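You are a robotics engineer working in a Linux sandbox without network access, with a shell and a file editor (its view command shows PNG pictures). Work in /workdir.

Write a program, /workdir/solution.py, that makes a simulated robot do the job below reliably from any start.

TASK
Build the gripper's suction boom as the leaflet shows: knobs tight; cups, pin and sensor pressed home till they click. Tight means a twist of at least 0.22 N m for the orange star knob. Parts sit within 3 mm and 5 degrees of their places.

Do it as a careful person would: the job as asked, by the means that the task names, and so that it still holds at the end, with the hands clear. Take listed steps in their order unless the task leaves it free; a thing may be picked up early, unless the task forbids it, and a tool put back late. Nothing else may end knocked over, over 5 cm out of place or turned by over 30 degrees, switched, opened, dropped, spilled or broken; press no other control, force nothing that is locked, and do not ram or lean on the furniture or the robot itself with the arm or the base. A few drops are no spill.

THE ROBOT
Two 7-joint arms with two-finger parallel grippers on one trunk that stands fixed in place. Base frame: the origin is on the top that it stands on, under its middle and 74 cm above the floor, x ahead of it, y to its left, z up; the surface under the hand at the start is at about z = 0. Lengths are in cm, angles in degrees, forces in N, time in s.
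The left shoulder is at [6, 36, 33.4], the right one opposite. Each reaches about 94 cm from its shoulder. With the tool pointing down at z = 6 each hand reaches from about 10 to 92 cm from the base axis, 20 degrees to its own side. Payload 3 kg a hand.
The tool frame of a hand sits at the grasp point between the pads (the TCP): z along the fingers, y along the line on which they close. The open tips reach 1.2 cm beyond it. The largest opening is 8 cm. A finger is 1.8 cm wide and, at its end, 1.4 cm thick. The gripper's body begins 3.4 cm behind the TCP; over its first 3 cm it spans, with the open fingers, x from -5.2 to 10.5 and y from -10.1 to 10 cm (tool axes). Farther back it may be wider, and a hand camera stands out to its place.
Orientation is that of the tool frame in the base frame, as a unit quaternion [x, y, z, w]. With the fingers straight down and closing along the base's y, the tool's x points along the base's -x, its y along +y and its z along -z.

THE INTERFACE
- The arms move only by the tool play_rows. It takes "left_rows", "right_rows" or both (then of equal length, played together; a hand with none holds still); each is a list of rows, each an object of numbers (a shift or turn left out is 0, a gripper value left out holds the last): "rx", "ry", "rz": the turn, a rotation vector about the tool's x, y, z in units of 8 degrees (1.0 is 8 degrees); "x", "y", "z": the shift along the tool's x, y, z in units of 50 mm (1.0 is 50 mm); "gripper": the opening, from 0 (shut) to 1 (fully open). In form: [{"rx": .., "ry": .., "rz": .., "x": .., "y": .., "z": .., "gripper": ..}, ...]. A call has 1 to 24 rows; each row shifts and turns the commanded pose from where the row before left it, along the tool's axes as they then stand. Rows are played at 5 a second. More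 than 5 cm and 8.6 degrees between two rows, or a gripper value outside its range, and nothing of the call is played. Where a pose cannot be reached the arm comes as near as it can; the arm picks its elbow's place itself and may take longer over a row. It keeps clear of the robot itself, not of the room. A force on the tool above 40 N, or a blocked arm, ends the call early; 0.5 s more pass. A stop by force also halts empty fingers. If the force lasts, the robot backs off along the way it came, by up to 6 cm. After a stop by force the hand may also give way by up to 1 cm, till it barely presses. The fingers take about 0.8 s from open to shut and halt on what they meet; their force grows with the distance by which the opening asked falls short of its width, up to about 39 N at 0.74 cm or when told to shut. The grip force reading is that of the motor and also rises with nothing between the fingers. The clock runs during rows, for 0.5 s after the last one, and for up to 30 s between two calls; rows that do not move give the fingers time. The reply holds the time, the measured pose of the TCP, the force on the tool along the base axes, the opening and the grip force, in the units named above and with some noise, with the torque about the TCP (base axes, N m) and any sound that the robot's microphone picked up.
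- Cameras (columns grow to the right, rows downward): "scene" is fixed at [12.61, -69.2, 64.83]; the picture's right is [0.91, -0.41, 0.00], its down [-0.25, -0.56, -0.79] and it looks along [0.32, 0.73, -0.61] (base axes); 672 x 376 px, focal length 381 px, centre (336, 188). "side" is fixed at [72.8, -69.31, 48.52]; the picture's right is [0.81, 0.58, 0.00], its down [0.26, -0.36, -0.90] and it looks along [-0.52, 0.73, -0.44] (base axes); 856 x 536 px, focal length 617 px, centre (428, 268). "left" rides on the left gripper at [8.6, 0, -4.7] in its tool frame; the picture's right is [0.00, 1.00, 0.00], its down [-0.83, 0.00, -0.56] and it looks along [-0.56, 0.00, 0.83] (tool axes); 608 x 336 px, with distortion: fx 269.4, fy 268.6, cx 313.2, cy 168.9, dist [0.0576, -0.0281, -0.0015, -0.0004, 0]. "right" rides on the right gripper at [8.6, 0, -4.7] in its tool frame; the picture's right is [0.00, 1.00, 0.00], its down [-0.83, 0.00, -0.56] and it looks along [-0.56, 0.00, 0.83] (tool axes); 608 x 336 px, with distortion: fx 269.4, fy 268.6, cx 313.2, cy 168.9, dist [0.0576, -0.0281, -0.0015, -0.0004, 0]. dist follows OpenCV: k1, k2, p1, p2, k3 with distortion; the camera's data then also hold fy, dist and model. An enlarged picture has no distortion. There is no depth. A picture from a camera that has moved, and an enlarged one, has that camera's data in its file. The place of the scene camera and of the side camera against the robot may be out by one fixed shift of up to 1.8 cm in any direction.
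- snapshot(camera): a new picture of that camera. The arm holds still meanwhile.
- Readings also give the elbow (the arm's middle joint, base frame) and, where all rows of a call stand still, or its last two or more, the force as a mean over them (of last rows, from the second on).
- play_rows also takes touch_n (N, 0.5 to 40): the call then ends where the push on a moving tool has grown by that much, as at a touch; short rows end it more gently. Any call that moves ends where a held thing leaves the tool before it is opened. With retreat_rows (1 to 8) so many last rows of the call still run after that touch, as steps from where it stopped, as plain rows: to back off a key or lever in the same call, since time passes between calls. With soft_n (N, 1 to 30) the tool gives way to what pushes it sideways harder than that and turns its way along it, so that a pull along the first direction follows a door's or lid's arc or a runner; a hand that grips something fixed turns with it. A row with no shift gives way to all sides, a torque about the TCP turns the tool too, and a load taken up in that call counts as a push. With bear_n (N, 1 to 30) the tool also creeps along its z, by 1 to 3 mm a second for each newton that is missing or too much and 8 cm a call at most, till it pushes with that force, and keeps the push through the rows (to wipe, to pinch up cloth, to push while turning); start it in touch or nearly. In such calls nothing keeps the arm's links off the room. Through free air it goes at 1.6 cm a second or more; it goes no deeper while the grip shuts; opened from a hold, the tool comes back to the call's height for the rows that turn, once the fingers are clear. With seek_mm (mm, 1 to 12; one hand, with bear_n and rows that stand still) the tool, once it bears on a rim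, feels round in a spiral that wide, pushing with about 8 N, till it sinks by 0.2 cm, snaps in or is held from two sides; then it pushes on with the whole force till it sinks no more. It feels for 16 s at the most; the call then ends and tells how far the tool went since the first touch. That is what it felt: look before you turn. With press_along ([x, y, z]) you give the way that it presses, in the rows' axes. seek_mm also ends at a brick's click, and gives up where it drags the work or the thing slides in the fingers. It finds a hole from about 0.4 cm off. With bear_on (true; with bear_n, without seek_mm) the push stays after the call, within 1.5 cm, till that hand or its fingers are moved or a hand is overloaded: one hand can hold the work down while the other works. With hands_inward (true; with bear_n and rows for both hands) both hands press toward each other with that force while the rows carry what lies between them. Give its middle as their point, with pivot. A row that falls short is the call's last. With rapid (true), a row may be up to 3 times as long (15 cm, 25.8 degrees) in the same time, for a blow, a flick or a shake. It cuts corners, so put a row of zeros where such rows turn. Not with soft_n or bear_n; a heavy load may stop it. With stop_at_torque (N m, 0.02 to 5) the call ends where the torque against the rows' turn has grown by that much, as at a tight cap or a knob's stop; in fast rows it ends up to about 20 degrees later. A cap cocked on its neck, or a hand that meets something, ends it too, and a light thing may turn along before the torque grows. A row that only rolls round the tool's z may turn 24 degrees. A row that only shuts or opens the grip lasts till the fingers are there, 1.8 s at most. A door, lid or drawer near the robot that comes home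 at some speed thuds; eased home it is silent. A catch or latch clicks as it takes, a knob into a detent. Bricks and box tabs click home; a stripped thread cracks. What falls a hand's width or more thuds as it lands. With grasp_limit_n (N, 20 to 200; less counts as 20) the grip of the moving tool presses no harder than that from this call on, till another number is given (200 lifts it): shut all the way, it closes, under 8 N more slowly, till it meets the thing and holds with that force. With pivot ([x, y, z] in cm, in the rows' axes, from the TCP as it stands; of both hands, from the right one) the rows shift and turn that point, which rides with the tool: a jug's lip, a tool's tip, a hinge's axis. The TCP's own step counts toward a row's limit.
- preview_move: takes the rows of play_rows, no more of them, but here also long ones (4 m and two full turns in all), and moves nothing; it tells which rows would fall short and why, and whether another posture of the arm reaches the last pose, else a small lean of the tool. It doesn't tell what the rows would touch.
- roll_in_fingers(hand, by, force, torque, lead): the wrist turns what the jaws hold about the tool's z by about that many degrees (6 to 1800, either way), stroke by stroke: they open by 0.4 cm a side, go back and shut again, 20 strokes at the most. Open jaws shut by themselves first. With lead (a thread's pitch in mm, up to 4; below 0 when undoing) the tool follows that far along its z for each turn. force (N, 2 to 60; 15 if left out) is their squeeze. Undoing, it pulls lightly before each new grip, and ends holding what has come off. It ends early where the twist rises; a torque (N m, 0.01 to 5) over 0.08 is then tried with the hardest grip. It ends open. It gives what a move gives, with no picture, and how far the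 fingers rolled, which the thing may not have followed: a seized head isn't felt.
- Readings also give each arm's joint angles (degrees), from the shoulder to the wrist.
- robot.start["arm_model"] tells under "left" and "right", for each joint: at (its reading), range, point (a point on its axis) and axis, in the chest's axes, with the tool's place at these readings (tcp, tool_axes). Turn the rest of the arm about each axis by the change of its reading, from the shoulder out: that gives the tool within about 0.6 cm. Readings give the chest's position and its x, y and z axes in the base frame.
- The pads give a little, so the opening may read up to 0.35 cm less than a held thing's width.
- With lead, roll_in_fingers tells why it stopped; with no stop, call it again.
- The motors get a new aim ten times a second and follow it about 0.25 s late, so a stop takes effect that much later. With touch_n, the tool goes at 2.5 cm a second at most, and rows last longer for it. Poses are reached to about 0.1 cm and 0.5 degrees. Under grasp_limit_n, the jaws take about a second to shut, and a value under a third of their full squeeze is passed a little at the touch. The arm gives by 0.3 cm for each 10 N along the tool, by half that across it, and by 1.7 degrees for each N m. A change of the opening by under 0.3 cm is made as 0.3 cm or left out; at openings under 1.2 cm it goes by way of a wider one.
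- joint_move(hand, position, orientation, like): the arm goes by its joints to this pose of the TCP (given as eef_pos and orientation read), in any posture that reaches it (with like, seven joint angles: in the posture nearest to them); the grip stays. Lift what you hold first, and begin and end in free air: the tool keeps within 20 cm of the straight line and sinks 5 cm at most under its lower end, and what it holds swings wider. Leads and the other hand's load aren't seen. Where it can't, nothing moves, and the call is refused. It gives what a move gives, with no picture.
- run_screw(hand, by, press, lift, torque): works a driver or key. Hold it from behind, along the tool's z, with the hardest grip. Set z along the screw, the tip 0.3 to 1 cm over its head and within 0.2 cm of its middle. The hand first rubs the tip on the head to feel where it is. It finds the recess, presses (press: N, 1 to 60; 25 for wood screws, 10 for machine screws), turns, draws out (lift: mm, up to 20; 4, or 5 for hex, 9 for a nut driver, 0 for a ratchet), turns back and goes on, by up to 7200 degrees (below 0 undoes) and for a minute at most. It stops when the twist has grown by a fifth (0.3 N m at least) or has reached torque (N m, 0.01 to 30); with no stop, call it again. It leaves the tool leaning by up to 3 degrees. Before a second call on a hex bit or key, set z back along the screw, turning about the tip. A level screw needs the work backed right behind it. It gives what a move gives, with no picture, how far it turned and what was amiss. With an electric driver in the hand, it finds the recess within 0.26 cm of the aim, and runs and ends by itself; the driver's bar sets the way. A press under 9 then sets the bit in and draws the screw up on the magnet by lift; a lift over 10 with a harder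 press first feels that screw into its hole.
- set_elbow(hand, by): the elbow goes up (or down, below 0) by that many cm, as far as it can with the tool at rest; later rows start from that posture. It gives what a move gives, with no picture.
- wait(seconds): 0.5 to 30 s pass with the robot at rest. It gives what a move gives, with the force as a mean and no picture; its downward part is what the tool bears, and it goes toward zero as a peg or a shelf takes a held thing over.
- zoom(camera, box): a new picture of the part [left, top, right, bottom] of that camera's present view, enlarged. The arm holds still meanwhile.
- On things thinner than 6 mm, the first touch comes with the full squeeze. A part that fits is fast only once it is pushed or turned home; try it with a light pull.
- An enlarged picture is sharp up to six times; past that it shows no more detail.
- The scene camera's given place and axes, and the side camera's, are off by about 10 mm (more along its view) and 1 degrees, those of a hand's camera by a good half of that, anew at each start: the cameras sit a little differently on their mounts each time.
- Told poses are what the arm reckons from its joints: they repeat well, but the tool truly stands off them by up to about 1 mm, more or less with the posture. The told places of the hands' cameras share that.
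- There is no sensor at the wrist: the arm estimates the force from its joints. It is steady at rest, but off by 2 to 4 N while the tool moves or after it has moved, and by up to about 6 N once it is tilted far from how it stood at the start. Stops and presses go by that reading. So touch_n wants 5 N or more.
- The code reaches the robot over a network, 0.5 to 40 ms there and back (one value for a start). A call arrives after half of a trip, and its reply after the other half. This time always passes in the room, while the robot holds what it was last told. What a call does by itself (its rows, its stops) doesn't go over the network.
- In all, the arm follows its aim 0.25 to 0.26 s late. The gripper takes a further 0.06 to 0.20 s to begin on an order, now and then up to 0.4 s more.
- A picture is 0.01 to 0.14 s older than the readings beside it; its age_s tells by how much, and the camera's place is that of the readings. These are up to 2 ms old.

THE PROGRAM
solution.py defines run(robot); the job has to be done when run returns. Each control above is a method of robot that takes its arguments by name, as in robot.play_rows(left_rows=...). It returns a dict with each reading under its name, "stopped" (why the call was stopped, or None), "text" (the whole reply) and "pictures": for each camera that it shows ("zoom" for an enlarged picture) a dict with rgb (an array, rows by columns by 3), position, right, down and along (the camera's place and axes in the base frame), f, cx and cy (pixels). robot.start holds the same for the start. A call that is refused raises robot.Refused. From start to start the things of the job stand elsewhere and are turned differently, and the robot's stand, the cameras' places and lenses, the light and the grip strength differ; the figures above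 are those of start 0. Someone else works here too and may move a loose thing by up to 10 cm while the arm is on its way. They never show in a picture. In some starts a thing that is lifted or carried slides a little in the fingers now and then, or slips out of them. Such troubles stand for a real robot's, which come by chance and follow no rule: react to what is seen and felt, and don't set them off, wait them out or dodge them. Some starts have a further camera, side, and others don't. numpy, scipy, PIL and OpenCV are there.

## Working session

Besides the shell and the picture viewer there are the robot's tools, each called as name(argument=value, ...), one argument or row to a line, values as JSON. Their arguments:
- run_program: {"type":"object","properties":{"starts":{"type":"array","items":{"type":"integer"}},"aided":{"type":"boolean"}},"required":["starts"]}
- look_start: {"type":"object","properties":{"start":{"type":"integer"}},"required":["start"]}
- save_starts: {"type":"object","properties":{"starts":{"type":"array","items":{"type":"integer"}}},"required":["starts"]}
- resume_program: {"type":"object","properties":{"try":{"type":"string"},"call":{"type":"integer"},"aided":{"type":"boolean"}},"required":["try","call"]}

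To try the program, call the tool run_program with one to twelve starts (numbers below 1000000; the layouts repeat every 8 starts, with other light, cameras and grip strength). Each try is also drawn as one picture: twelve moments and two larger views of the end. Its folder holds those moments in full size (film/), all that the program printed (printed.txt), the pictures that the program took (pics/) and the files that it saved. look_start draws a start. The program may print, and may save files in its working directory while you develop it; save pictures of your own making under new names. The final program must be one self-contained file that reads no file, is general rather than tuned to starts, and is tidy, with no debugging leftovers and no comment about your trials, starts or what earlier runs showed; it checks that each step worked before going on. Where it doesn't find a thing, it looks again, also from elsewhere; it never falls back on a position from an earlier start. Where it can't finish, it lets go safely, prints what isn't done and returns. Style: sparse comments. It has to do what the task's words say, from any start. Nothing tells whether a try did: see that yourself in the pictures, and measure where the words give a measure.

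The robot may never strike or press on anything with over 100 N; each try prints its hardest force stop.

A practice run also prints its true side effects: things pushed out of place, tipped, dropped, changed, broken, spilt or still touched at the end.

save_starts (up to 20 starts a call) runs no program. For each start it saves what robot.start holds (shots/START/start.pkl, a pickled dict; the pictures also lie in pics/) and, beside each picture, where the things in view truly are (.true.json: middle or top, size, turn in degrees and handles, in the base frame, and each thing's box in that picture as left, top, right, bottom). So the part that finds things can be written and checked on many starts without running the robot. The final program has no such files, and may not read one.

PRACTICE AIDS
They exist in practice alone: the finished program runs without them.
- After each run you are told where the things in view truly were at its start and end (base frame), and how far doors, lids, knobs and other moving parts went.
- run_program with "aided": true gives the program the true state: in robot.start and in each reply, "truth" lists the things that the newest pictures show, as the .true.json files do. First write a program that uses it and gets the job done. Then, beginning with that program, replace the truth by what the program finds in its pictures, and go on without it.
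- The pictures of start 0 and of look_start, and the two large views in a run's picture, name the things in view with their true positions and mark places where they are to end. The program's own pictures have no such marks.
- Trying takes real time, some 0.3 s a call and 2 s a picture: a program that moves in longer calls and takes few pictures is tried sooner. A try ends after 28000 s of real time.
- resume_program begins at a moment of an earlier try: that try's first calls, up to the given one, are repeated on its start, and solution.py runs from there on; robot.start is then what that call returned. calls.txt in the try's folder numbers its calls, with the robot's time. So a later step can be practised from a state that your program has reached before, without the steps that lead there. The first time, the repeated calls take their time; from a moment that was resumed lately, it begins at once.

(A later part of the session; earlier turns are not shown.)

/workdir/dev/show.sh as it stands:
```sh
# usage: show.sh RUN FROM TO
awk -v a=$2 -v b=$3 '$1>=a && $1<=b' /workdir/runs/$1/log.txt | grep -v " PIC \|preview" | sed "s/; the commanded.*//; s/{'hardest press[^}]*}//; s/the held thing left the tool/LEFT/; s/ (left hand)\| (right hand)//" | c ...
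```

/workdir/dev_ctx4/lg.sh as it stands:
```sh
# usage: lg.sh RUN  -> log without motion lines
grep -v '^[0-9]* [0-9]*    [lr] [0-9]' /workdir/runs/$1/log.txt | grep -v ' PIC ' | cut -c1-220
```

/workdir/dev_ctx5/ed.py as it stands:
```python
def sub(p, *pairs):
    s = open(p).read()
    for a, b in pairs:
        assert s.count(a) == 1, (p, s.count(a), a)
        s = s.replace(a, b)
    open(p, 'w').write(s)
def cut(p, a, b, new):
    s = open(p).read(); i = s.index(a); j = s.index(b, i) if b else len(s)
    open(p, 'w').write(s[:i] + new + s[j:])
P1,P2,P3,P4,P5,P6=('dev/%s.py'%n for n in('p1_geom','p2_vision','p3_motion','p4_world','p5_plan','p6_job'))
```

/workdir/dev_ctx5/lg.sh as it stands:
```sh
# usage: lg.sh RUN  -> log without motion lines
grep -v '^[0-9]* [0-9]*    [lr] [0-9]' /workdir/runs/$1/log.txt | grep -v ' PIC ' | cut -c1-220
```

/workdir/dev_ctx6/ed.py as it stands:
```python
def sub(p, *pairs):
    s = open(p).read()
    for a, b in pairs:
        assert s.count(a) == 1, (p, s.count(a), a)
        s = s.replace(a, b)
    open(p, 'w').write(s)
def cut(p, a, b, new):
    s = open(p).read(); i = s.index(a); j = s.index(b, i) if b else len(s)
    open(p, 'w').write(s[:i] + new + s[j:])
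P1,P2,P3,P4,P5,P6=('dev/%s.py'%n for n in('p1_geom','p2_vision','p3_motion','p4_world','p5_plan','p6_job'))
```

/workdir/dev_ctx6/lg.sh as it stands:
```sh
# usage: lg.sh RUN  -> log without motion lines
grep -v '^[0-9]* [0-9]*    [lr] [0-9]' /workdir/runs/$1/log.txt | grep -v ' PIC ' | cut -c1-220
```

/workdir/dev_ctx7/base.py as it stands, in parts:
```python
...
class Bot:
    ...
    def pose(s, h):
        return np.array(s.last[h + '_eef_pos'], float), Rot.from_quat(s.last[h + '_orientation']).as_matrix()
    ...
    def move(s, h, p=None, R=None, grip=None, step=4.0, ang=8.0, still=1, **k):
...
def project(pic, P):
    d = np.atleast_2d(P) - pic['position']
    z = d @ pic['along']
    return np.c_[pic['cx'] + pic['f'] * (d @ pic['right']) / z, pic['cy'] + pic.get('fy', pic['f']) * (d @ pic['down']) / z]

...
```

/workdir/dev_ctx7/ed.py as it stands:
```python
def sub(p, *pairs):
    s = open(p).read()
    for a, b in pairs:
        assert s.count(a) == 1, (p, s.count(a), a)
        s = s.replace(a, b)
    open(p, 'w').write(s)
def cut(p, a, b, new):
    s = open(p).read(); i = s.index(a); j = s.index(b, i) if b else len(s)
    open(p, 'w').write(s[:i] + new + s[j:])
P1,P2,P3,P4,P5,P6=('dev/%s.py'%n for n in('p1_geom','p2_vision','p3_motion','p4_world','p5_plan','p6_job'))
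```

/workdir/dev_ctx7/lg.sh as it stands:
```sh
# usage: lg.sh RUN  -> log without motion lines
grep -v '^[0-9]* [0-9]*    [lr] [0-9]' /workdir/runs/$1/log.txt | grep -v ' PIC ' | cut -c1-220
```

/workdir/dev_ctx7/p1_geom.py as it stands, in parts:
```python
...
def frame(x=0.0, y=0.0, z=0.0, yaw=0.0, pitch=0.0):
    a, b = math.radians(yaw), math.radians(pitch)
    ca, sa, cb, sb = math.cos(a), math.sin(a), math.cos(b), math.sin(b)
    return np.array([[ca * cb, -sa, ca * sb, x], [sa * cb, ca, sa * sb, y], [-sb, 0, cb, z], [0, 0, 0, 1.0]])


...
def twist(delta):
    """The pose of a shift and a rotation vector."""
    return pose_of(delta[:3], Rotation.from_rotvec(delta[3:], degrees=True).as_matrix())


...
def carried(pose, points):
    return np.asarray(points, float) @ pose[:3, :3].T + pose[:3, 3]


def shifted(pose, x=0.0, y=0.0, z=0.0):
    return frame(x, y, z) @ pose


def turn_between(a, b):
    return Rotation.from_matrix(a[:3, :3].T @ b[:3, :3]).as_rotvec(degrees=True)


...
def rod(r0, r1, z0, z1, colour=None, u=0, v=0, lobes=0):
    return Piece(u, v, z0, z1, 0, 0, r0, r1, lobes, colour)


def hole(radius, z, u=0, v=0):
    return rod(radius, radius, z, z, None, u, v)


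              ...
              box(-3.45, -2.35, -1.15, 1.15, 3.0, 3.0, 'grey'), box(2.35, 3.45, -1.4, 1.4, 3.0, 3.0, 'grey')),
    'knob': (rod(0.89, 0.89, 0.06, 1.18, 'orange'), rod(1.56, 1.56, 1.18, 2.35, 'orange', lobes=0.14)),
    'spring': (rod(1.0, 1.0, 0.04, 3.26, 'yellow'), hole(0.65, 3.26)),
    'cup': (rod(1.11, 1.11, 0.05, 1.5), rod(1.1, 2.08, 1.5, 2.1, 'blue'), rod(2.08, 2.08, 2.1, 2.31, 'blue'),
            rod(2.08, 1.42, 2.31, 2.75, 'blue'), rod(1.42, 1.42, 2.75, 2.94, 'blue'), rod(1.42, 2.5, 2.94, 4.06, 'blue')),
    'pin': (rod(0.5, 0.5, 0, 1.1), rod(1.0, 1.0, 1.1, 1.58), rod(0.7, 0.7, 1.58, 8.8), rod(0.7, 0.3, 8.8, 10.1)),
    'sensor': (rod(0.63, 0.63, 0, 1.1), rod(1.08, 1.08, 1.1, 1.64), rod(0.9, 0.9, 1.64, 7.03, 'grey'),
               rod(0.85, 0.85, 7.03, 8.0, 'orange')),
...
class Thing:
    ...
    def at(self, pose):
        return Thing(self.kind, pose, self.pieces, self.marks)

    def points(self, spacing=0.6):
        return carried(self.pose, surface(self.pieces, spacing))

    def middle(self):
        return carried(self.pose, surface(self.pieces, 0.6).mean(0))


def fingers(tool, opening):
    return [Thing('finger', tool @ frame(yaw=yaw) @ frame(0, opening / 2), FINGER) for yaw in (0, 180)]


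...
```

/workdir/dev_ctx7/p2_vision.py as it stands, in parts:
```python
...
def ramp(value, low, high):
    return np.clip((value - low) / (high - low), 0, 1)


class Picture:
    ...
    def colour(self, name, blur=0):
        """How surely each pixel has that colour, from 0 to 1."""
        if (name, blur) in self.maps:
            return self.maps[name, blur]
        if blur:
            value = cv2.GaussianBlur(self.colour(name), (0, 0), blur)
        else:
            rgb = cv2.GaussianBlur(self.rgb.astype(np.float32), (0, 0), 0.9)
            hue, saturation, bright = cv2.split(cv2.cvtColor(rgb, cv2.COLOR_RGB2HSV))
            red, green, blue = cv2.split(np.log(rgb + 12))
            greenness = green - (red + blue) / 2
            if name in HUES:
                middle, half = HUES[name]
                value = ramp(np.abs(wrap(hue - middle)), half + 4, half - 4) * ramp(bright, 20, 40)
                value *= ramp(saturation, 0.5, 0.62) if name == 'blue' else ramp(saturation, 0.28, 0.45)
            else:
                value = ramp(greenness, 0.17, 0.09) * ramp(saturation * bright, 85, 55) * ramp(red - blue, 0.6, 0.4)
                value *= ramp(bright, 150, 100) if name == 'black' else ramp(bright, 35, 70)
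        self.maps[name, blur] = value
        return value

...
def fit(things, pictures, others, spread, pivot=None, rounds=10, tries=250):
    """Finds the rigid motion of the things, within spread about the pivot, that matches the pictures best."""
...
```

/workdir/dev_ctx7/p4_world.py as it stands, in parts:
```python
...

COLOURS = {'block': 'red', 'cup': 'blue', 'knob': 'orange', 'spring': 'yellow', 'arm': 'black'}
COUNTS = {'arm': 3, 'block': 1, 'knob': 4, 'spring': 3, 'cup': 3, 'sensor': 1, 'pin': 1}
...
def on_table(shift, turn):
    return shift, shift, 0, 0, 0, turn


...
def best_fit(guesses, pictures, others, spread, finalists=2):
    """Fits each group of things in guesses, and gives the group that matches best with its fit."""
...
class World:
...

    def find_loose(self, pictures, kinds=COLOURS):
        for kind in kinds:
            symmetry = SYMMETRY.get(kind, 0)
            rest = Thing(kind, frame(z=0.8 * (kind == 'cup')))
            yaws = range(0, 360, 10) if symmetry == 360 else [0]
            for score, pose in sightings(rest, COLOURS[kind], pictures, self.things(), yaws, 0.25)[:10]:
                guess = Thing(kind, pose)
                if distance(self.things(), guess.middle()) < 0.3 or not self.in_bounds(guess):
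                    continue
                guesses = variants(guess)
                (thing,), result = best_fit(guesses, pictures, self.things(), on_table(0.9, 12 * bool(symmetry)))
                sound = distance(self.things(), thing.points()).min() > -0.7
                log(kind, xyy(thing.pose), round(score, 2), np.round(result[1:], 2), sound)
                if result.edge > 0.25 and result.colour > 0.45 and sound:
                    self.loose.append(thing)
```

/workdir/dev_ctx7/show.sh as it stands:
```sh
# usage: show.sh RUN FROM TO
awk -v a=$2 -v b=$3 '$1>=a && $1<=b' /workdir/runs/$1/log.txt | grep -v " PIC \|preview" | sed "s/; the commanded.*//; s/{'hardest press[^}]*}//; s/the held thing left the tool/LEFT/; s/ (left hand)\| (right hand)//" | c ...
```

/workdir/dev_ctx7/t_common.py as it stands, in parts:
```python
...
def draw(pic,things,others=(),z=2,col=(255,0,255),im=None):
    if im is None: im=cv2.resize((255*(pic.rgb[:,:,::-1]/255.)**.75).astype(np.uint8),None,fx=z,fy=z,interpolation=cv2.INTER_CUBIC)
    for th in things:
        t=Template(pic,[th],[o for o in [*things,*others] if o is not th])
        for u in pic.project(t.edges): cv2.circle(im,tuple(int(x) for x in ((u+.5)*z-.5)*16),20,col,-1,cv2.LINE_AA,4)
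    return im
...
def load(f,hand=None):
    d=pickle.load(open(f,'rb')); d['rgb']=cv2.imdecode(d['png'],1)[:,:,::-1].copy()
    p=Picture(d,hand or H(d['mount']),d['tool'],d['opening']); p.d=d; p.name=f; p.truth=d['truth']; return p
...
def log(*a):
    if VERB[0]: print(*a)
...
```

```bash
cd /workdir && sh dev/show.sh 033_start11 88 104 190 | grep -v "truth\|HOLD"; echo ...; sh dev/show.sh 033_start11 155 163 190 | grep -v "truth\|HOLD"|tail -5; sh dev/lg.sh 033_start11 | sed -n '/^194/,/^216/p' | grep -v "truth\|HOLD" | cut -c1-170 | tail -12; echo; sh dev/show.sh 033_start14 183 236 190 | grep -v "truth\|HOLD"
```

```text
88 130 LAST [ 0.   -0.05] [ 0.44  1.   48.88]
89 131    l 1  [33.93, 59.34, 10.99] yaw 26 lean 12 F [-0.3, 0.6, 1.9] Tz -0.04 op 2.58 0.1 E [13 41 65] sw -1  
90 134    l 12 {'touch_n': 8} [33.94, 59.35, 4.95] yaw 26 lean 12 F [0.6, 1.0, 1.9] Tz 0.26 op 2.58 0.0 E [20 42 62] sw -7  
91 135    l 2  [33.94, 59.34, 4.97] yaw 26 lean 12 F [0.5, 1.0, 1.9] Tz 0.27 op 2.58 0.0 E [20 42 62] sw -7  
92 137    l 3 {'grasp_limit_n': 200} [33.93, 59.34, 4.97] yaw 26 lean 12 F [1.2, 0.6, 2.1] Tz 0.12 op 1.2 44.1 E [20 42 62] sw -7  
93 137 NOTE arm [-0.02 -0.03 -0.  ] [ 0.45  1.   31.98]
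94 138    l 5  [33.93, 59.28, 6.51] yaw 26 lean 12 F [0.1, 0.3, -1.7] Tz -0.01 op 1.2 43.6 E [18 42 63] sw -5  
95 140    l 4  [33.89, 59.38, 10.99] yaw 26 lean 12 F [-0.3, 0.0, -2.2] Tz 0.01 op 1.2 44.3 E [13 41 65] sw -1  
97 143    l 16  [35.03, 29.44, 15.06] yaw -0 lean 12 F [-0.3, 1.8, -0.8] Tz 0.06 op 1.2 43.7 E [ 5 37 66] sw 2  
98 144    l 3  [35.03, 29.45, 15.06] yaw -0 lean 12 F [-0.2, 1.8, -0.7] Tz 0.05 op 1.2 43.6 E [ 5 37 66] sw 2  
100 147    l 4  [35.15, 29.46, 12.77] yaw -0 lean 11 F [-0.1, 0.8, 2.2] Tz 0.2 op 0.71 43.9 E [ 7 36 66] sw 1 stopped in row 4: the force on the tool passed its limit at 42 N (the readings a
100 147 TROUBLE the left hand was stopped: stopped in row 4: the force on the tool passed its limit at 42 N (the readings are from after the stop)
102 152    l 19  [34.01, 59.33, 7.89] yaw 26 lean 12 F [-1.0, 0.5, -0.1] Tz 0.21 op 0.71 44.3 E [17 42 64] sw -4  
103 152 SLID
104 154    l 2  [33.71, 59.3, 8.58] yaw 25 lean 8 F [0.1, 0.6, -0.3] Tz 0.13 op 0.71 43.9 E [15 42 64] sw -3  
...
157 219    l 0 {'hand': 'left', 'by': 25} [33.88, 59.35, 10.98] yaw 26 lean 12 F [-0.1, 1.1, 0.6] Tz -0.05 op 0.0 34.3 E [16 35 64] sw -14  {'left hand out of reach, approached as far as the
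159 222    l 11  [32.82, 43.44, 15.94] yaw 45 lean 34 F [0.2, 0.5, -0.4] Tz 0.1 op 0.0 34.1 E [16 21 60] sw -34  
161 222 EXAMINE arm [28.09 40.62  0.   -3.07  0.  ] -> [28.1  40.63  0.   -2.73  0.  ] [ 0.38  0.99 57.2 ]
162 222 PLAN arm left stage 3.58 Grasp(u=5, z=5.0, width=1.2, spin=45, tilt=-12, skew=0, stroke=0, cost=0, use='carry', roll=0) [0. 0. 1.] [22. 53.  0. 30.  0.]
163 224    l 0 {'hand': 'left', 'by': 25} [32.82, 43.45, 15.93] yaw 45 lean 34 F [0.7, -0.8, 0.3] Tz 0.23 op 0.0 34.3 E [12 31 65] sw -12  {'left hand out of reach, approached as far as the 
194 260 PLAN arm left mount 2.65 Grasp(u=5, z=5.0, width=1.2, spin=0, tilt=0, skew=0, stroke=0, cost=0, use='mount', roll=0) [0. 0. 1.] [  30.01    7.51    5.2  -179.99  
197 262 LAST [ 0.07 -0.02] [ 0.43  0.99 43.42]
202 269 NOTE arm [0.02 0.04 0.  ] [ 0.46  1.   27.82]
213 293 HEIGHT arm 0 -0.03
216 296 CONFIRM arm [-0.09 -0.03 -0.13] [ 0.46  1.   43.42]

183 290 PLAN block right stage 13.15 Grasp(u=1.9, z=3.0, width=0, spin=300, tilt=-24, skew=0, stroke=0, cost=3.475, use='drag', roll=0) [0. 0. 1.] [ 33.26 -37.81   0.     2.17   0.  ]
185 297    r 4  [33.93, -33.1, 10.5] yaw -58 lean 24 F [-2.0, -0.5, -0.8] Tz -0.05 op 0.0 27.8 E [ 10 -39  66] sw -5  
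186 297 LAST [0.02 0.  ] [ 0.54  0.9  51.04]
187 298    r 1  [33.92, -33.1, 10.5] yaw -58 lean 24 F [-2.0, -0.7, -0.8] Tz -0.05 op 0.0 27.9 E [ 10 -39  66] sw -5  
188 302    r 15 {'touch_n': 8} [33.96, -33.07, 4.72] yaw -58 lean 24 F [-1.1, -0.5, -0.7] Tz -0.06 op 0.0 28.1 E [ 18 -32  63] sw 9  
189 303    r 10 {'bear_n': 9, 'bear_on': True} [33.99, -32.98, 4.5] yaw -58 lean 24 F [-2.2, -0.6, 0.1] Tz -0.17 op 0.0 0.0 E [ 18 -32  63] sw 9 stopped in row 3: the force on the tool passe
190 304    r 24 {'bear_n': 9, 'bear_on': True} [34.08, -33.27, 4.5] yaw -58 lean 24 F [-3.1, 0.1, -1.1] Tz -0.08 op 0.0 0.1 E [ 18 -32  63] sw 9 stopped in row 6: the force on the tool passe
191 306    r 7  [34.01, -33.3, 10.45] yaw -58 lean 24 F [-1.9, -0.1, -2.7] Tz 0.11 op 0.0 0.2 E [ 10 -39  66] sw -4  
193 308    r 4  [34.44, -37.29, 16.13] yaw -60 lean 34 F [-2.4, 0.6, -1.9] Tz -0.05 op 0.0 0.0 E [  6 -42  65] sw -10  
195 308 EXAMINE block [ 32.35 -33.62   0.     2.17   0.  ] -> [ 32.46 -33.54   0.     2.03   0.  ] [ 0.62  0.99 63.51]
198 316    r 3  [34.58, -37.11, 16.11] yaw -60 lean 34 F [-2.7, -0.1, -1.9] Tz -0.13 op 0.0 0.1 E [  6 -42  65] sw -10  
200 316 EXAMINE block [ 32.46 -33.54   0.     2.03   0.  ] -> [ 32.46 -33.55   0.     1.9    0.  ] [ 0.61  0.99 63.51]
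201 316 PLAN block right stage 14.38 Grasp(u=1.9, z=3.0, width=0, spin=300, tilt=-24, skew=0, stroke=0, cost=3.475, use='drag', roll=14) [0. 0. 1.] [ 33.08 -36.48   0.     1.9    0.  ]
203 322    r 5  [35.17, -32.74, 10.76] yaw -64 lean 28 F [-3.1, 0.1, -0.2] Tz -0.13 op 0.0 0.0 E [  9 -41  66] sw -8  
204 322 LAST [-0.02  0.  ] [ 0.54  0.89 53.94]
205 324    r 1  [35.17, -32.74, 10.75] yaw -64 lean 28 F [-3.1, -0.2, -0.4] Tz -0.13 op 0.0 0.0 E [  9 -41  66] sw -8  
206 327    r 15 {'touch_n': 8} [35.14, -32.75, 4.95] yaw -64 lean 28 F [-1.8, 0.3, -1.8] Tz 0.08 op 0.0 0.0 E [ 18 -31  63] sw 13  
207 330    r 10 {'bear_n': 9, 'bear_on': True} [35.2, -32.58, 4.75] yaw -64 lean 27 F [-3.5, -2.0, 8.5] Tz 0.13 op 0.0 0.6 E [ 18 -31  63] sw 13  
208 335    r 22 {'bear_n': 9, 'bear_on': True} [35.82, -35.23, 4.74] yaw -64 lean 28 F [-3.5, 4.3, 13.0] Tz -0.15 op 0.0 0.1 E [ 19 -31  63] sw 15  
209 336    r 7  [35.79, -35.38, 10.36] yaw -64 lean 28 F [-2.1, 0.2, -1.2] Tz -0.12 op 0.0 0.0 E [ 10 -41  65] sw -7  
211 338    r 5  [34.27, -40.03, 15.91] yaw -75 lean 34 F [-2.7, 1.0, -1.2] Tz -0.13 op 0.0 0.1 E [  3 -43  65] sw -14  
213 338 EXAMINE block [ 33.13 -36.     0.     1.9    0.  ] -> [ 33.11 -36.16   0.     1.63   0.  ] [ 0.6   0.99 63.51]
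216 359    r 18  [33.93, -2.48, 19.91] yaw -15 lean 34 F [-0.4, -1.4, -2.5] Tz -0.01 op 0.0 0.1 E [ 14 -29  64] sw 2  
217 359 BOOM [29.99 -6.96  0.    0.03  0.  ] [ 0.04 -0.02  0.  ] [ 0.71  1.   64.4 ]
219 363    r 18  [36.1, -39.02, 15.99] yaw -45 lean 34 F [-1.5, 0.4, -1.9] Tz 0.11 op 0.0 0.0 E [ 10 -41  65] sw -6  
221 363 EXAMINE block [ 33.11 -36.16   0.     1.63   0.  ] -> [ 33.09 -36.14   0.     1.52   0.  ] [ 0.59  0.98 63.51]
221 363 TROUBLE no hand can get at the part
224 382    r 12  [37.23, -36.12, 16.06] yaw -0 lean 34 F [1.0, -0.9, -2.7] Tz 0.18 op 0.0 0.1 E [ 13 -37  65] sw -2  
226 382 EXAMINE block [ 33.09 -36.14   0.     1.52   0.  ] -> [ 33.11 -36.15   0.     1.57   0.  ] [ 0.64  0.98 63.51]
227 382 PLAN block right stage 8.73 Grasp(u=1.9, z=3.0, width=0, spin=300, tilt=-12, skew=0, stroke=0, cost=3.475, use='drag', roll=0) [0. 0. 1.] [ 33.9  -37.42   0.     1.57   0.  ]
229 400    r 16  [34.67, -35.62, 10.32] yaw -59 lean 12 F [0.1, -0.4, 0.0] Tz 0.07 op 0.0 0.2 E [  9 -40  66] sw -7  
230 400 LAST [-0.01 -0.02] [ 0.52  0.82 88.74]
231 401    r 1  [34.67, -35.62, 10.32] yaw -58 lean 12 F [0.1, -0.4, -0.1] Tz 0.08 op 0.0 0.1 E [  9 -40  66] sw -7  
232 404    r 15 {'touch_n': 8} [34.66, -35.54, 4.61] yaw -58 lean 12 F [0.0, 0.5, -0.3] Tz 0.19 op 0.0 0.2 E [ 18 -32  64] sw 10  
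233 407    r 10 {'bear_n': 9, 'bear_on': True} [34.69, -35.47, 4.37] yaw -58 lean 12 F [0.2, -0.1, 7.8] Tz 0.29 op 0.0 0.1 E [ 18 -31  63] sw 10  
234 410    r 11 {'bear_n': 9, 'bear_on': True} [35.46, -36.62, 4.38] yaw -58 lean 12 F [-1.5, 3.2, 9.4] Tz -0.01 op 0.0 0.1 E [ 18 -31  63] sw 11  
235 412    r 7  [35.43, -36.73, 10.11] yaw -58 lean 12 F [-0.2, -0.5, -1.8] Tz 0.03 op 0.0 0.1 E [ 10 -40  66] sw -7  
```

```bash
cd /workdir && ls runs/033_start12/film/ && python - <<'EOF'
import cv2,glob,numpy as np
ims=[cv2.imread(sorted(glob.glob(f'/workdir/runs/033_start{s}/film/*'))[-1]) for s in (8,10,12,15)]
print([i.shape for i in ims], sorted(glob.glob('/workdir/runs/033_start12/film/*'))[-3:])
ims=[cv2.imread(sorted(glob.glob(f'/workdir/runs/033_start{s}/film.png'))[-1])[620:980,:640] for s in (8,10,12,15)]
cv2.imwrite('/workdir/tmp/a.png',np.vstack([np.hstack(ims[:2]),np.hstack(ims[2:])]))
EOF
```

```text
00_0s.png
01_25s.png
02_61s.png
03_85s.png
04_148s.png
05_187s.png
06_264s.png
07_357s.png
08_494s.png
09_613s.png
10_801s.png
11_870s.png
[(400, 640, 3), (400, 640, 3), (400, 640, 3), (400, 640, 3)] ['/workdir/runs/033_start12/film/09_613s.png', '/workdir/runs/033_start12/film/10_801s.png', '/workdir/runs/033_start12/film/11_870s.png']
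```

View /workdir/tmp/a.png

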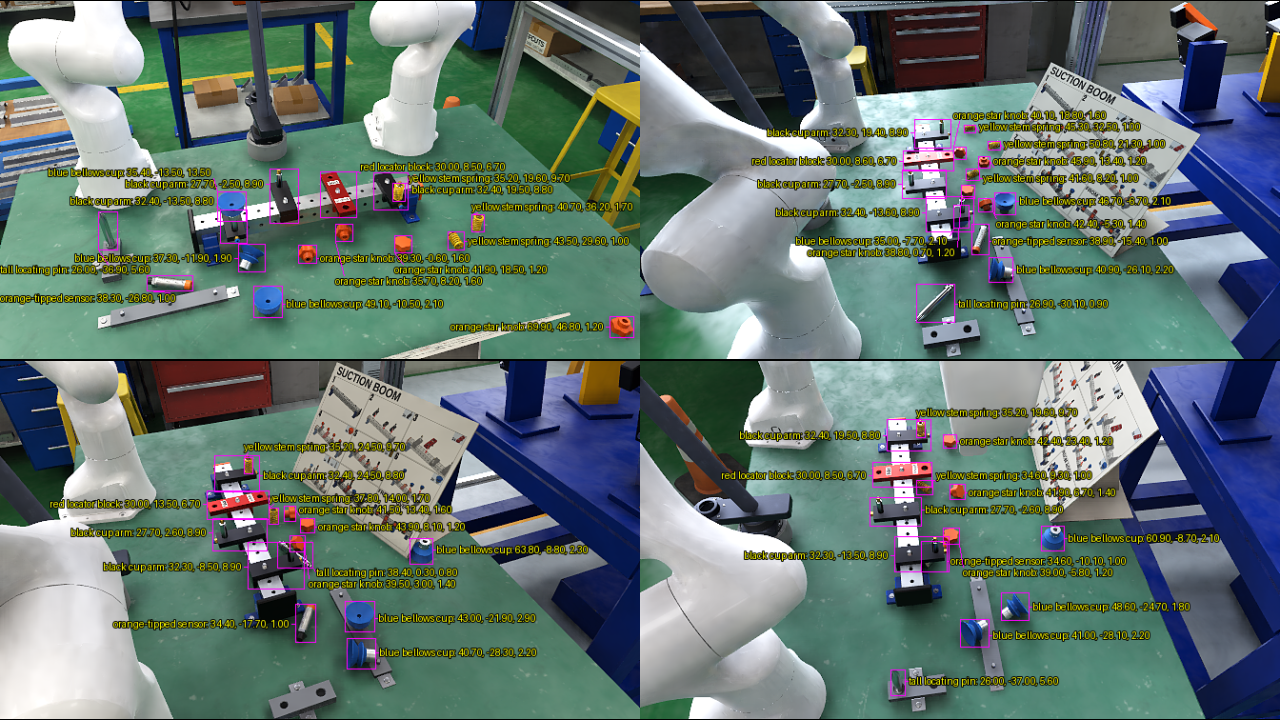

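```bash
cd /workdir && export OMP_NUM_THREADS=1 OPENBLAS_NUM_THREADS=1 && python - <<'EOF'
exec(open('dev/ed.py').read())
sub(P1,
("""rod(1.56, 1.56, 1.18, 2.35, 'orange', lobes=0.14)),""","""rod(1.56, 1.56, 1.18, 2.35, 'orange', lobes=0.14), hole(0.4, 0.06)),"""),
("hole(0.65, 3.26)),","hole(0.65, 0.04), hole(0.65, 3.26)),"),
("""    'cup': (rod(1.11, 1.11, 0.05, 1.5), rod""","""    'cup': (rod(1.11, 1.11, 0.05, 1.5, 'steel'), rod"""),
("rod(0.7, 0.7, 1.58, 8.8), rod(0.7, 0.3, 8.8, 10.1)),","rod(0.7, 0.7, 1.58, 8.8, 'steel'), rod(0.7, 0.3, 8.8, 10.1)),"),
("rod(0.9, 0.9, 1.64, 7.03, 'grey'),","rod(0.9, 0.9, 1.64, 7.03, 'steel'),"),
("""def fingers(tool, opening):""","""# How a part can come to lie: its turn about u and about v, and how many turns of the wrist would stand it up again.
RESTS = {'arm': ((0, 0, 0), (90, 0, 1), (-90, 0, 1)), 'block': ((0, 0, 0), (90, 0, 1), (-90, 0, 1), (180, 0, 2)),
         'knob': ((0, 0, 0), (58, 0, 1), (90, 0, 1), (180, 0, 2)), 'spring': ((0, 0, 0), (0, 90, 1)),
         'cup': ((0, 0, 0), (0, 66, 1), (0, 180, 2)), 'pin': ((0, 92.5, 1),), 'sensor': ((0, 92.1, 1),)}


def grounded(thing):
    \"\"\"The thing shifted so that it lies on the table with its middle over the origin.\"\"\"
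    return thing.at(shifted(thing.pose, *-thing.middle()[:2], -thing.points(0.3)[:, 2].min()))


@lru_cache(None)
def rests(kind):
    return [grounded(Thing(kind, twist((0, 0, 0, u, v, 0)))) for u, v, _ in RESTS[kind]]


def upright(thing):
    return thing.pose[2, 2] > 0.999


def fingers(tool, opening):"""))
sub(P2,
("""                value *= ramp(bright, 150, 100) if name == 'black' else ramp(bright, 35, 70)""",
 """                value *= {'black': ramp(bright, 150, 100), 'grey': ramp(bright, 35, 70), 'steel': 1}[name]"""))
sub(P4,
("""COLOURS = {'block': 'red', 'cup': 'blue', 'knob': 'orange', 'spring': 'yellow', 'arm': 'black'}""",
 """COLOURS = {'block': 'red', 'cup': 'blue', 'knob': 'orange', 'spring': 'yellow', 'arm': 'black', 'sensor': 'steel', 'pin': 'steel'}"""),
("def find_loose(self, pictures, kinds=COLOURS):\n        for kind in kinds:","def find_loose(self, pictures, kinds):\n        for kind in kinds:"))
EOF
cat > dev/t19.py <<'EOF'
exec(open('dev/t_common.py').read())
import re
MID = {'arm': (2.3, 0, 3.65), 'block': (0, 0, 1.5), 'knob': (0, 0, 1.2), 'spring': (0, 0, 1.65), 'cup': (0, 0, 2.05), 'pin': (0, 0, 5.05), 'sensor': (0, 0, 4.05)}
F=pickle.load(open('tmp/fallen.pkl','rb')); rng=np.random.default_rng(0); ims=[]
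def boom_of(d):
    l=[l for l in open(d+'/log.txt') if ' CAL left' in l][0]; x=np.array(l.split('[')[-1].split(']')[0].split(),float); return Thing('boom',frame(x[0],x[1],0,x[3]))
for a,b in list(zip(F[::2],F[1::2]))[int(sys.argv[1])::2]:
    kind,t=a[1],b[3]; pics=[load(a[0]),load(b[0])]; others=[boom_of(a[0].rsplit('/',1)[0])]
    xy=np.array(t['centre'][:2])+rng.normal(size=2)*.4; t0=time.time()
    long=kind in('arm','block','pin','sensor')
    G=[[r.at(frame(*xy,0,y+t['yaw']*long+4)@r.pose)] for r in rests(kind) for y in ((0,30) if abs(r.pose[2,2])>.99 and not long else range(0,360,90 if long else 45))]
    R=[(g,fit(g,pics,others,on_table(.7,18),rounds=5,tries=120)) for g in G]
    for g,r in R: move(g,r.motion)
    R.sort(key=lambda x:-x[1].edge-.4*x[1].colour)
    R=[(g,fit(g,pics,others,on_table(.5,12))) for g,_ in R[:4]]
    for g,r in R: move(g,r.motion)
    R.sort(key=lambda x:-x[1].edge-.4*x[1].colour)
    tilt=lambda th:round(np.degrees(np.arccos(th.pose[2,2].clip(-1,1))))
    th=R[0][0][0]; r6=fit([th],pics,others,(.2,.2,.25,7,7,5))
    print(kind,t['tilt'],'->',tilt(th),(carried(th.pose,MID[kind])-t['centre']).round(2),[(tilt(g[0]),round(r.edge,2),round(r.colour,2)) for g,r in R],'6d %.2f'%r6.edge,tilt(th.at(r6.motion@th.pose)),'%.0fs'%(time.time()-t0),flush=True)
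EOF
python dev/t19.py 0 > tmp/o1.txt & python dev/t19.py 1 > tmp/o2.txt; wait; cat tmp/o1.txt tmp/o2.txt | sort
```

```text
arm 0 -> 0 [ 0.    0.04 -0.05] [(0, 0.34, 1.0), (0, 0.25, 0.9), (90, 0.11, 0.95), (90, 0.11, 0.94)] 6d 0.35 0 4s
arm 0 -> 0 [ 0.02  0.06 -0.05] [(0, 0.43, 1.0), (0, 0.28, 0.9), (90, 0.14, 0.94), (90, 0.12, 0.94)] 6d 0.45 0 4s
arm 0 -> 0 [ 0.03 -0.   -0.05] [(0, 0.32, 1.0), (0, 0.22, 0.89), (90, 0.12, 0.95), (90, 0.11, 0.93)] 6d 0.32 0 4s
arm 90 -> 90 [-0.06 -0.06  0.  ] [(90, 0.18, 0.92), (90, 0.18, 0.92), (90, 0.14, 0.71), (90, 0.14, 0.69)] 6d 0.33 92 4s
arm 90 -> 90 [0.02 0.01 0.  ] [(90, 0.24, 0.88), (90, 0.16, 0.65), (90, 0.16, 0.65), (90, 0.17, 0.59)] 6d 0.38 93 4s
block 0 -> 0 [ 0.04 -0.03  0.  ] [(0, 0.56, 0.99), (0, 0.5, 0.98), (90, 0.2, 0.85), (90, 0.19, 0.85)] 6d 0.57 1 3s
block 0 -> 0 [-0.06 -0.03  0.  ] [(0, 0.64, 0.99), (0, 0.58, 0.98), (90, 0.2, 0.85), (90, 0.18, 0.86)] 6d 0.64 1 4s
block 90 -> 90 [0.04 0.01 0.  ] [(90, 0.49, 0.91), (90, 0.48, 0.91), (90, 0.44, 0.79), (90, 0.43, 0.77)] 6d 0.52 89 3s
cup 0 -> 0 [-0.02 -0.02 -0.1 ] [(0, 0.68, 1.0), (0, 0.68, 1.0), (66, 0.16, 0.92), (66, 0.15, 0.92)] 6d 0.76 1 5s
cup 0 -> 0 [-0.03 -0.06 -0.1 ] [(0, 0.67, 0.99), (0, 0.67, 0.99), (66, 0.15, 0.92), (66, 0.15, 0.89)] 6d 0.76 1 5s
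cup 0 -> 0 [-0.04 -0.03 -0.1 ] [(0, 0.77, 1.0), (0, 0.77, 1.0), (66, 0.14, 0.92), (66, 0.14, 0.92)] 6d 0.79 0 5s
cup 0 -> 0 [-0.06 -0.01 -0.1 ] [(0, 0.68, 0.99), (0, 0.68, 0.99), (66, 0.16, 0.92), (66, 0.15, 0.91)] 6d 0.76 0 5s
cup 66 -> 66 [ 0.02 -0.13 -0.02] [(66, 0.45, 0.98), (66, 0.45, 0.98), (66, 0.45, 0.98), (66, 0.12, 0.86)] 6d 0.45 66 7s
cup 66 -> 66 [ 0.03 -0.09 -0.02] [(66, 0.41, 0.97), (66, 0.41, 0.97), (66, 0.41, 0.97), (66, 0.13, 0.85)] 6d 0.42 66 7s
cup 66 -> 66 [ 0.06  0.09 -0.02] [(66, 0.43, 0.97), (66, 0.43, 0.97), (66, 0.43, 0.97), (66, 0.15, 0.87)] 6d 0.43 66 7s
cup 66 -> 66 [-0.06  0.05 -0.02] [(66, 0.41, 0.97), (66, 0.41, 0.97), (66, 0.41, 0.97), (66, 0.15, 0.85)] 6d 0.42 66 7s
cup 66 -> 66 [-0.09  0.01 -0.02] [(66, 0.36, 0.99), (66, 0.36, 0.99), (66, 0.36, 0.99), (66, 0.11, 0.85)] 6d 0.36 66 7s
knob 0 -> 0 [-0.03  0.01 -0.06] [(0, 0.65, 0.93), (0, 0.65, 0.93), (180, 0.2, 0.94), (180, 0.2, 0.93)] 6d 0.67 1 3s
knob 180 -> 180 [ 0.03 -0.02 -0.05] [(180, 0.58, 0.97), (180, 0.58, 0.97), (0, 0.31, 0.98), (0, 0.3, 0.98)] 6d 0.61 179 2s
knob 180 -> 180 [ 0.03 -0.04 -0.05] [(180, 0.61, 0.97), (180, 0.61, 0.97), (0, 0.38, 0.97), (0, 0.39, 0.97)] 6d 0.64 179 2s
knob 180 -> 180 [-0.01 -0.04 -0.05] [(180, 0.59, 0.95), (180, 0.58, 0.95), (0, 0.36, 0.95), (0, 0.35, 0.95)] 6d 0.61 179 2s
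knob 180 -> 180 [-0.06 -0.   -0.05] [(180, 0.57, 0.99), (180, 0.57, 0.99), (0, 0.37, 0.98), (58, 0.17, 0.91)] 6d 0.59 179 2s
knob 180 -> 180 [-0.08 -0.04 -0.05] [(180, 0.6, 0.96), (180, 0.6, 0.96), (0, 0.46, 0.96), (0, 0.46, 0.96)] 6d 0.65 179 2s
knob 58 -> 58 [ 0.04 -0.02 -0.04] [(58, 0.39, 1.0), (58, 0.39, 1.0), (58, 0.39, 1.0), (0, 0.23, 0.96)] 6d 0.49 59 2s
knob 90 -> 90 [-0.03  0.1  -0.07] [(90, 0.56, 0.99), (90, 0.56, 0.99), (90, 0.56, 0.99), (90, 0.39, 0.77)] 6d 0.57 90 3s
pin 93 -> 92 [ 0.05  0.27 -0.04] [(92, 0.13, 0.82), (92, 0.16, 0.66), (92, 0.16, 0.67), (92, 0.06, 0.2)] 6d 0.14 102 1s
pin 93 -> 92 [-0.1   0.01 -0.04] [(92, 0.2, 0.74), (92, 0.15, 0.79), (92, 0.15, 0.78), (92, 0.22, 0.21)] 6d 0.19 91 1s
pin 93 -> 92 [-0.28 -0.17 -0.04] [(92, 0.18, 0.64), (92, 0.14, 0.69), (92, 0.13, 0.68), (92, 0.15, 0.21)] 6d 0.18 91 1s
sensor 93 -> 92 [-0.01 -0.06  0.01] [(92, 0.24, 0.8), (92, 0.17, 0.65), (92, 0.16, 0.22), (92, 0.05, 0.24)] 6d 0.30 90 2s
sensor 93 -> 92 [-0.05 -0.04  0.01] [(92, 0.23, 0.91), (92, 0.23, 0.91), (92, 0.18, 0.74), (92, 0.12, 0.21)] 6d 0.27 91 2s
sensor 93 -> 92 [-0.07  0.12  0.01] [(92, 0.21, 0.93), (92, 0.16, 0.71), (92, 0.09, 0.25), (92, 0.06, 0.25)] 6d 0.28 91 2s
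spring 90 -> 90 [ 0.02 -0.02  0.  ] [(90, 0.26, 0.98), (90, 0.26, 0.98), (90, 0.26, 0.98), (90, 0.26, 0.98)] 6d 0.36 90 1s
spring 90 -> 90 [ 0.05 -0.01  0.  ] [(90, 0.27, 0.96), (90, 0.27, 0.96), (90, 0.27, 0.96), (90, 0.27, 0.96)] 6d 0.32 90 1s
spring 90 -> 90 [ 0.07 -0.01  0.  ] [(90, 0.23, 0.96), (90, 0.23, 0.96), (90, 0.23, 0.96), (90, 0.23, 0.96)] 6d 0.31 90 1s
spring 90 -> 90 [-0.02 -0.09  0.  ] [(90, 0.26, 0.96), (90, 0.26, 0.96), (90, 0.26, 0.96), (90, 0.26, 0.96)] 6d 0.33 90 1s
spring 90 -> 90 [0.01 0.   0.  ] [(90, 0.22, 0.96), (90, 0.22, 0.96), (90, 0.22, 0.96), (90, 0.22, 0.96)] 6d 0.27 88 1s
spring 90 -> 90 [0.01 0.03 0.  ] [(90, 0.27, 0.98), (90, 0.27, 0.98), (90, 0.27, 0.98), (90, 0.27, 0.98)] 6d 0.37 90 1s
```

```bash
cd /workdir && export OMP_NUM_THREADS=1 OPENBLAS_NUM_THREADS=1 && cat > dev/t20.py <<'EOF'
src=open('dev/t19.py').read().split('for a,b in')[0]; exec(src)
from collections import Counter
seen=Counter()
for a,b in list(zip(F[::2],F[1::2])):
    kind,t=a[1],b[3]
    if t['tilt']<80 or seen[kind]>={'arm':2,'pin':3,'sensor':2,'spring':1}.get(kind,0): continue
    seen[kind]+=1
    pics=[load(a[0]),load(b[0])]; others=[boom_of(a[0].rsplit('/',1)[0])]
    xy=np.array(t['centre'][:2])
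    G=[[r.at(frame(*xy,0,y+t['yaw'])@r.pose)] for r in rests(kind) if r.pose[2,2]<.9 for y in range(0,360,90)]
    (th,),r=best_fit(G,pics,others,on_table(.5,10))
    r6=fit([th],pics,others,(.2,.2,.25,7,7,5)); th6=th.at(r6.motion@th.pose); print(kind,r[1:],r6[1:],th6.middle()-th.middle(),turn_between(th.pose,th6.pose))
    p=pics[0]; im=draw(p,[th],others,z=2); c=(p.project(th.middle())*2).astype(int); s=int(p.f/21*2*(7 if kind!='spring' else 3.5))
    im=cv2.getRectSubPix(im,(2*s,int(1.5*s)),tuple(map(float,c))); ims.append(cv2.resize(im,(400,300),interpolation=cv2.INTER_AREA))
cv2.imwrite('tmp/a.png',np.vstack([np.hstack(ims[k:k+4]) for k in (0,4)]))
EOF
python dev/t20.py
```

```text
sensor (0.23971209675073624, 0.8005331158638, 83.26) (0.2986896028310792, 0.8126718596801447, 84.41) [-0.001  0.049  0.247] [ 0.133 -1.605  2.947]
pin (0.12615369260311127, 0.8168802857398987, 85.8) (0.14342256635427475, 0.731611579656601, 91.0) [-0.054  0.19  -0.058] [-0.785  9.741  4.371]
spring (0.2618599534034729, 0.9833733141422272, 28.799999999999997) (0.352438747882843, 0.9758759438991547, 28.799999999999997) [0.01  0.015 0.391] [ 0.273  0.561 -6.645]
arm (0.24171708541728504, 0.8800253296058449, 154.96) (0.3735913435439412, 0.9155641605528139, 144.56) [-0.125  0.031 -0.406] [ 2.764 -0.08  -1.055]
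sensor (0.22604580968618393, 0.9099892973899841, 83.26) (0.2657238234337368, 0.9464378217363488, 83.49000000000001) [0.042 0.006 0.251] [ 0.037 -0.939  1.578]
pin (0.17529683496530463, 0.6441917408530305, 85.28) (0.17934200912714005, 0.6445119678974152, 84.76) [ 0.005 -0.015 -0.104] [-0.048 -1.63   1.064]
arm (0.1809410771419262, 0.9224165791067583, 150.8) (0.3418596890919349, 0.9285483298932805, 159.12) [ 0.061 -0.041 -0.363] [-2.189  1.006  1.158]
pin (0.19660073518753052, 0.7368676960468292, 84.76) (0.19235482579236987, 0.742657843831781, 86.58000000000001) [ 0.002 -0.008 -0.064] [-0.017 -0.638  0.869]
```

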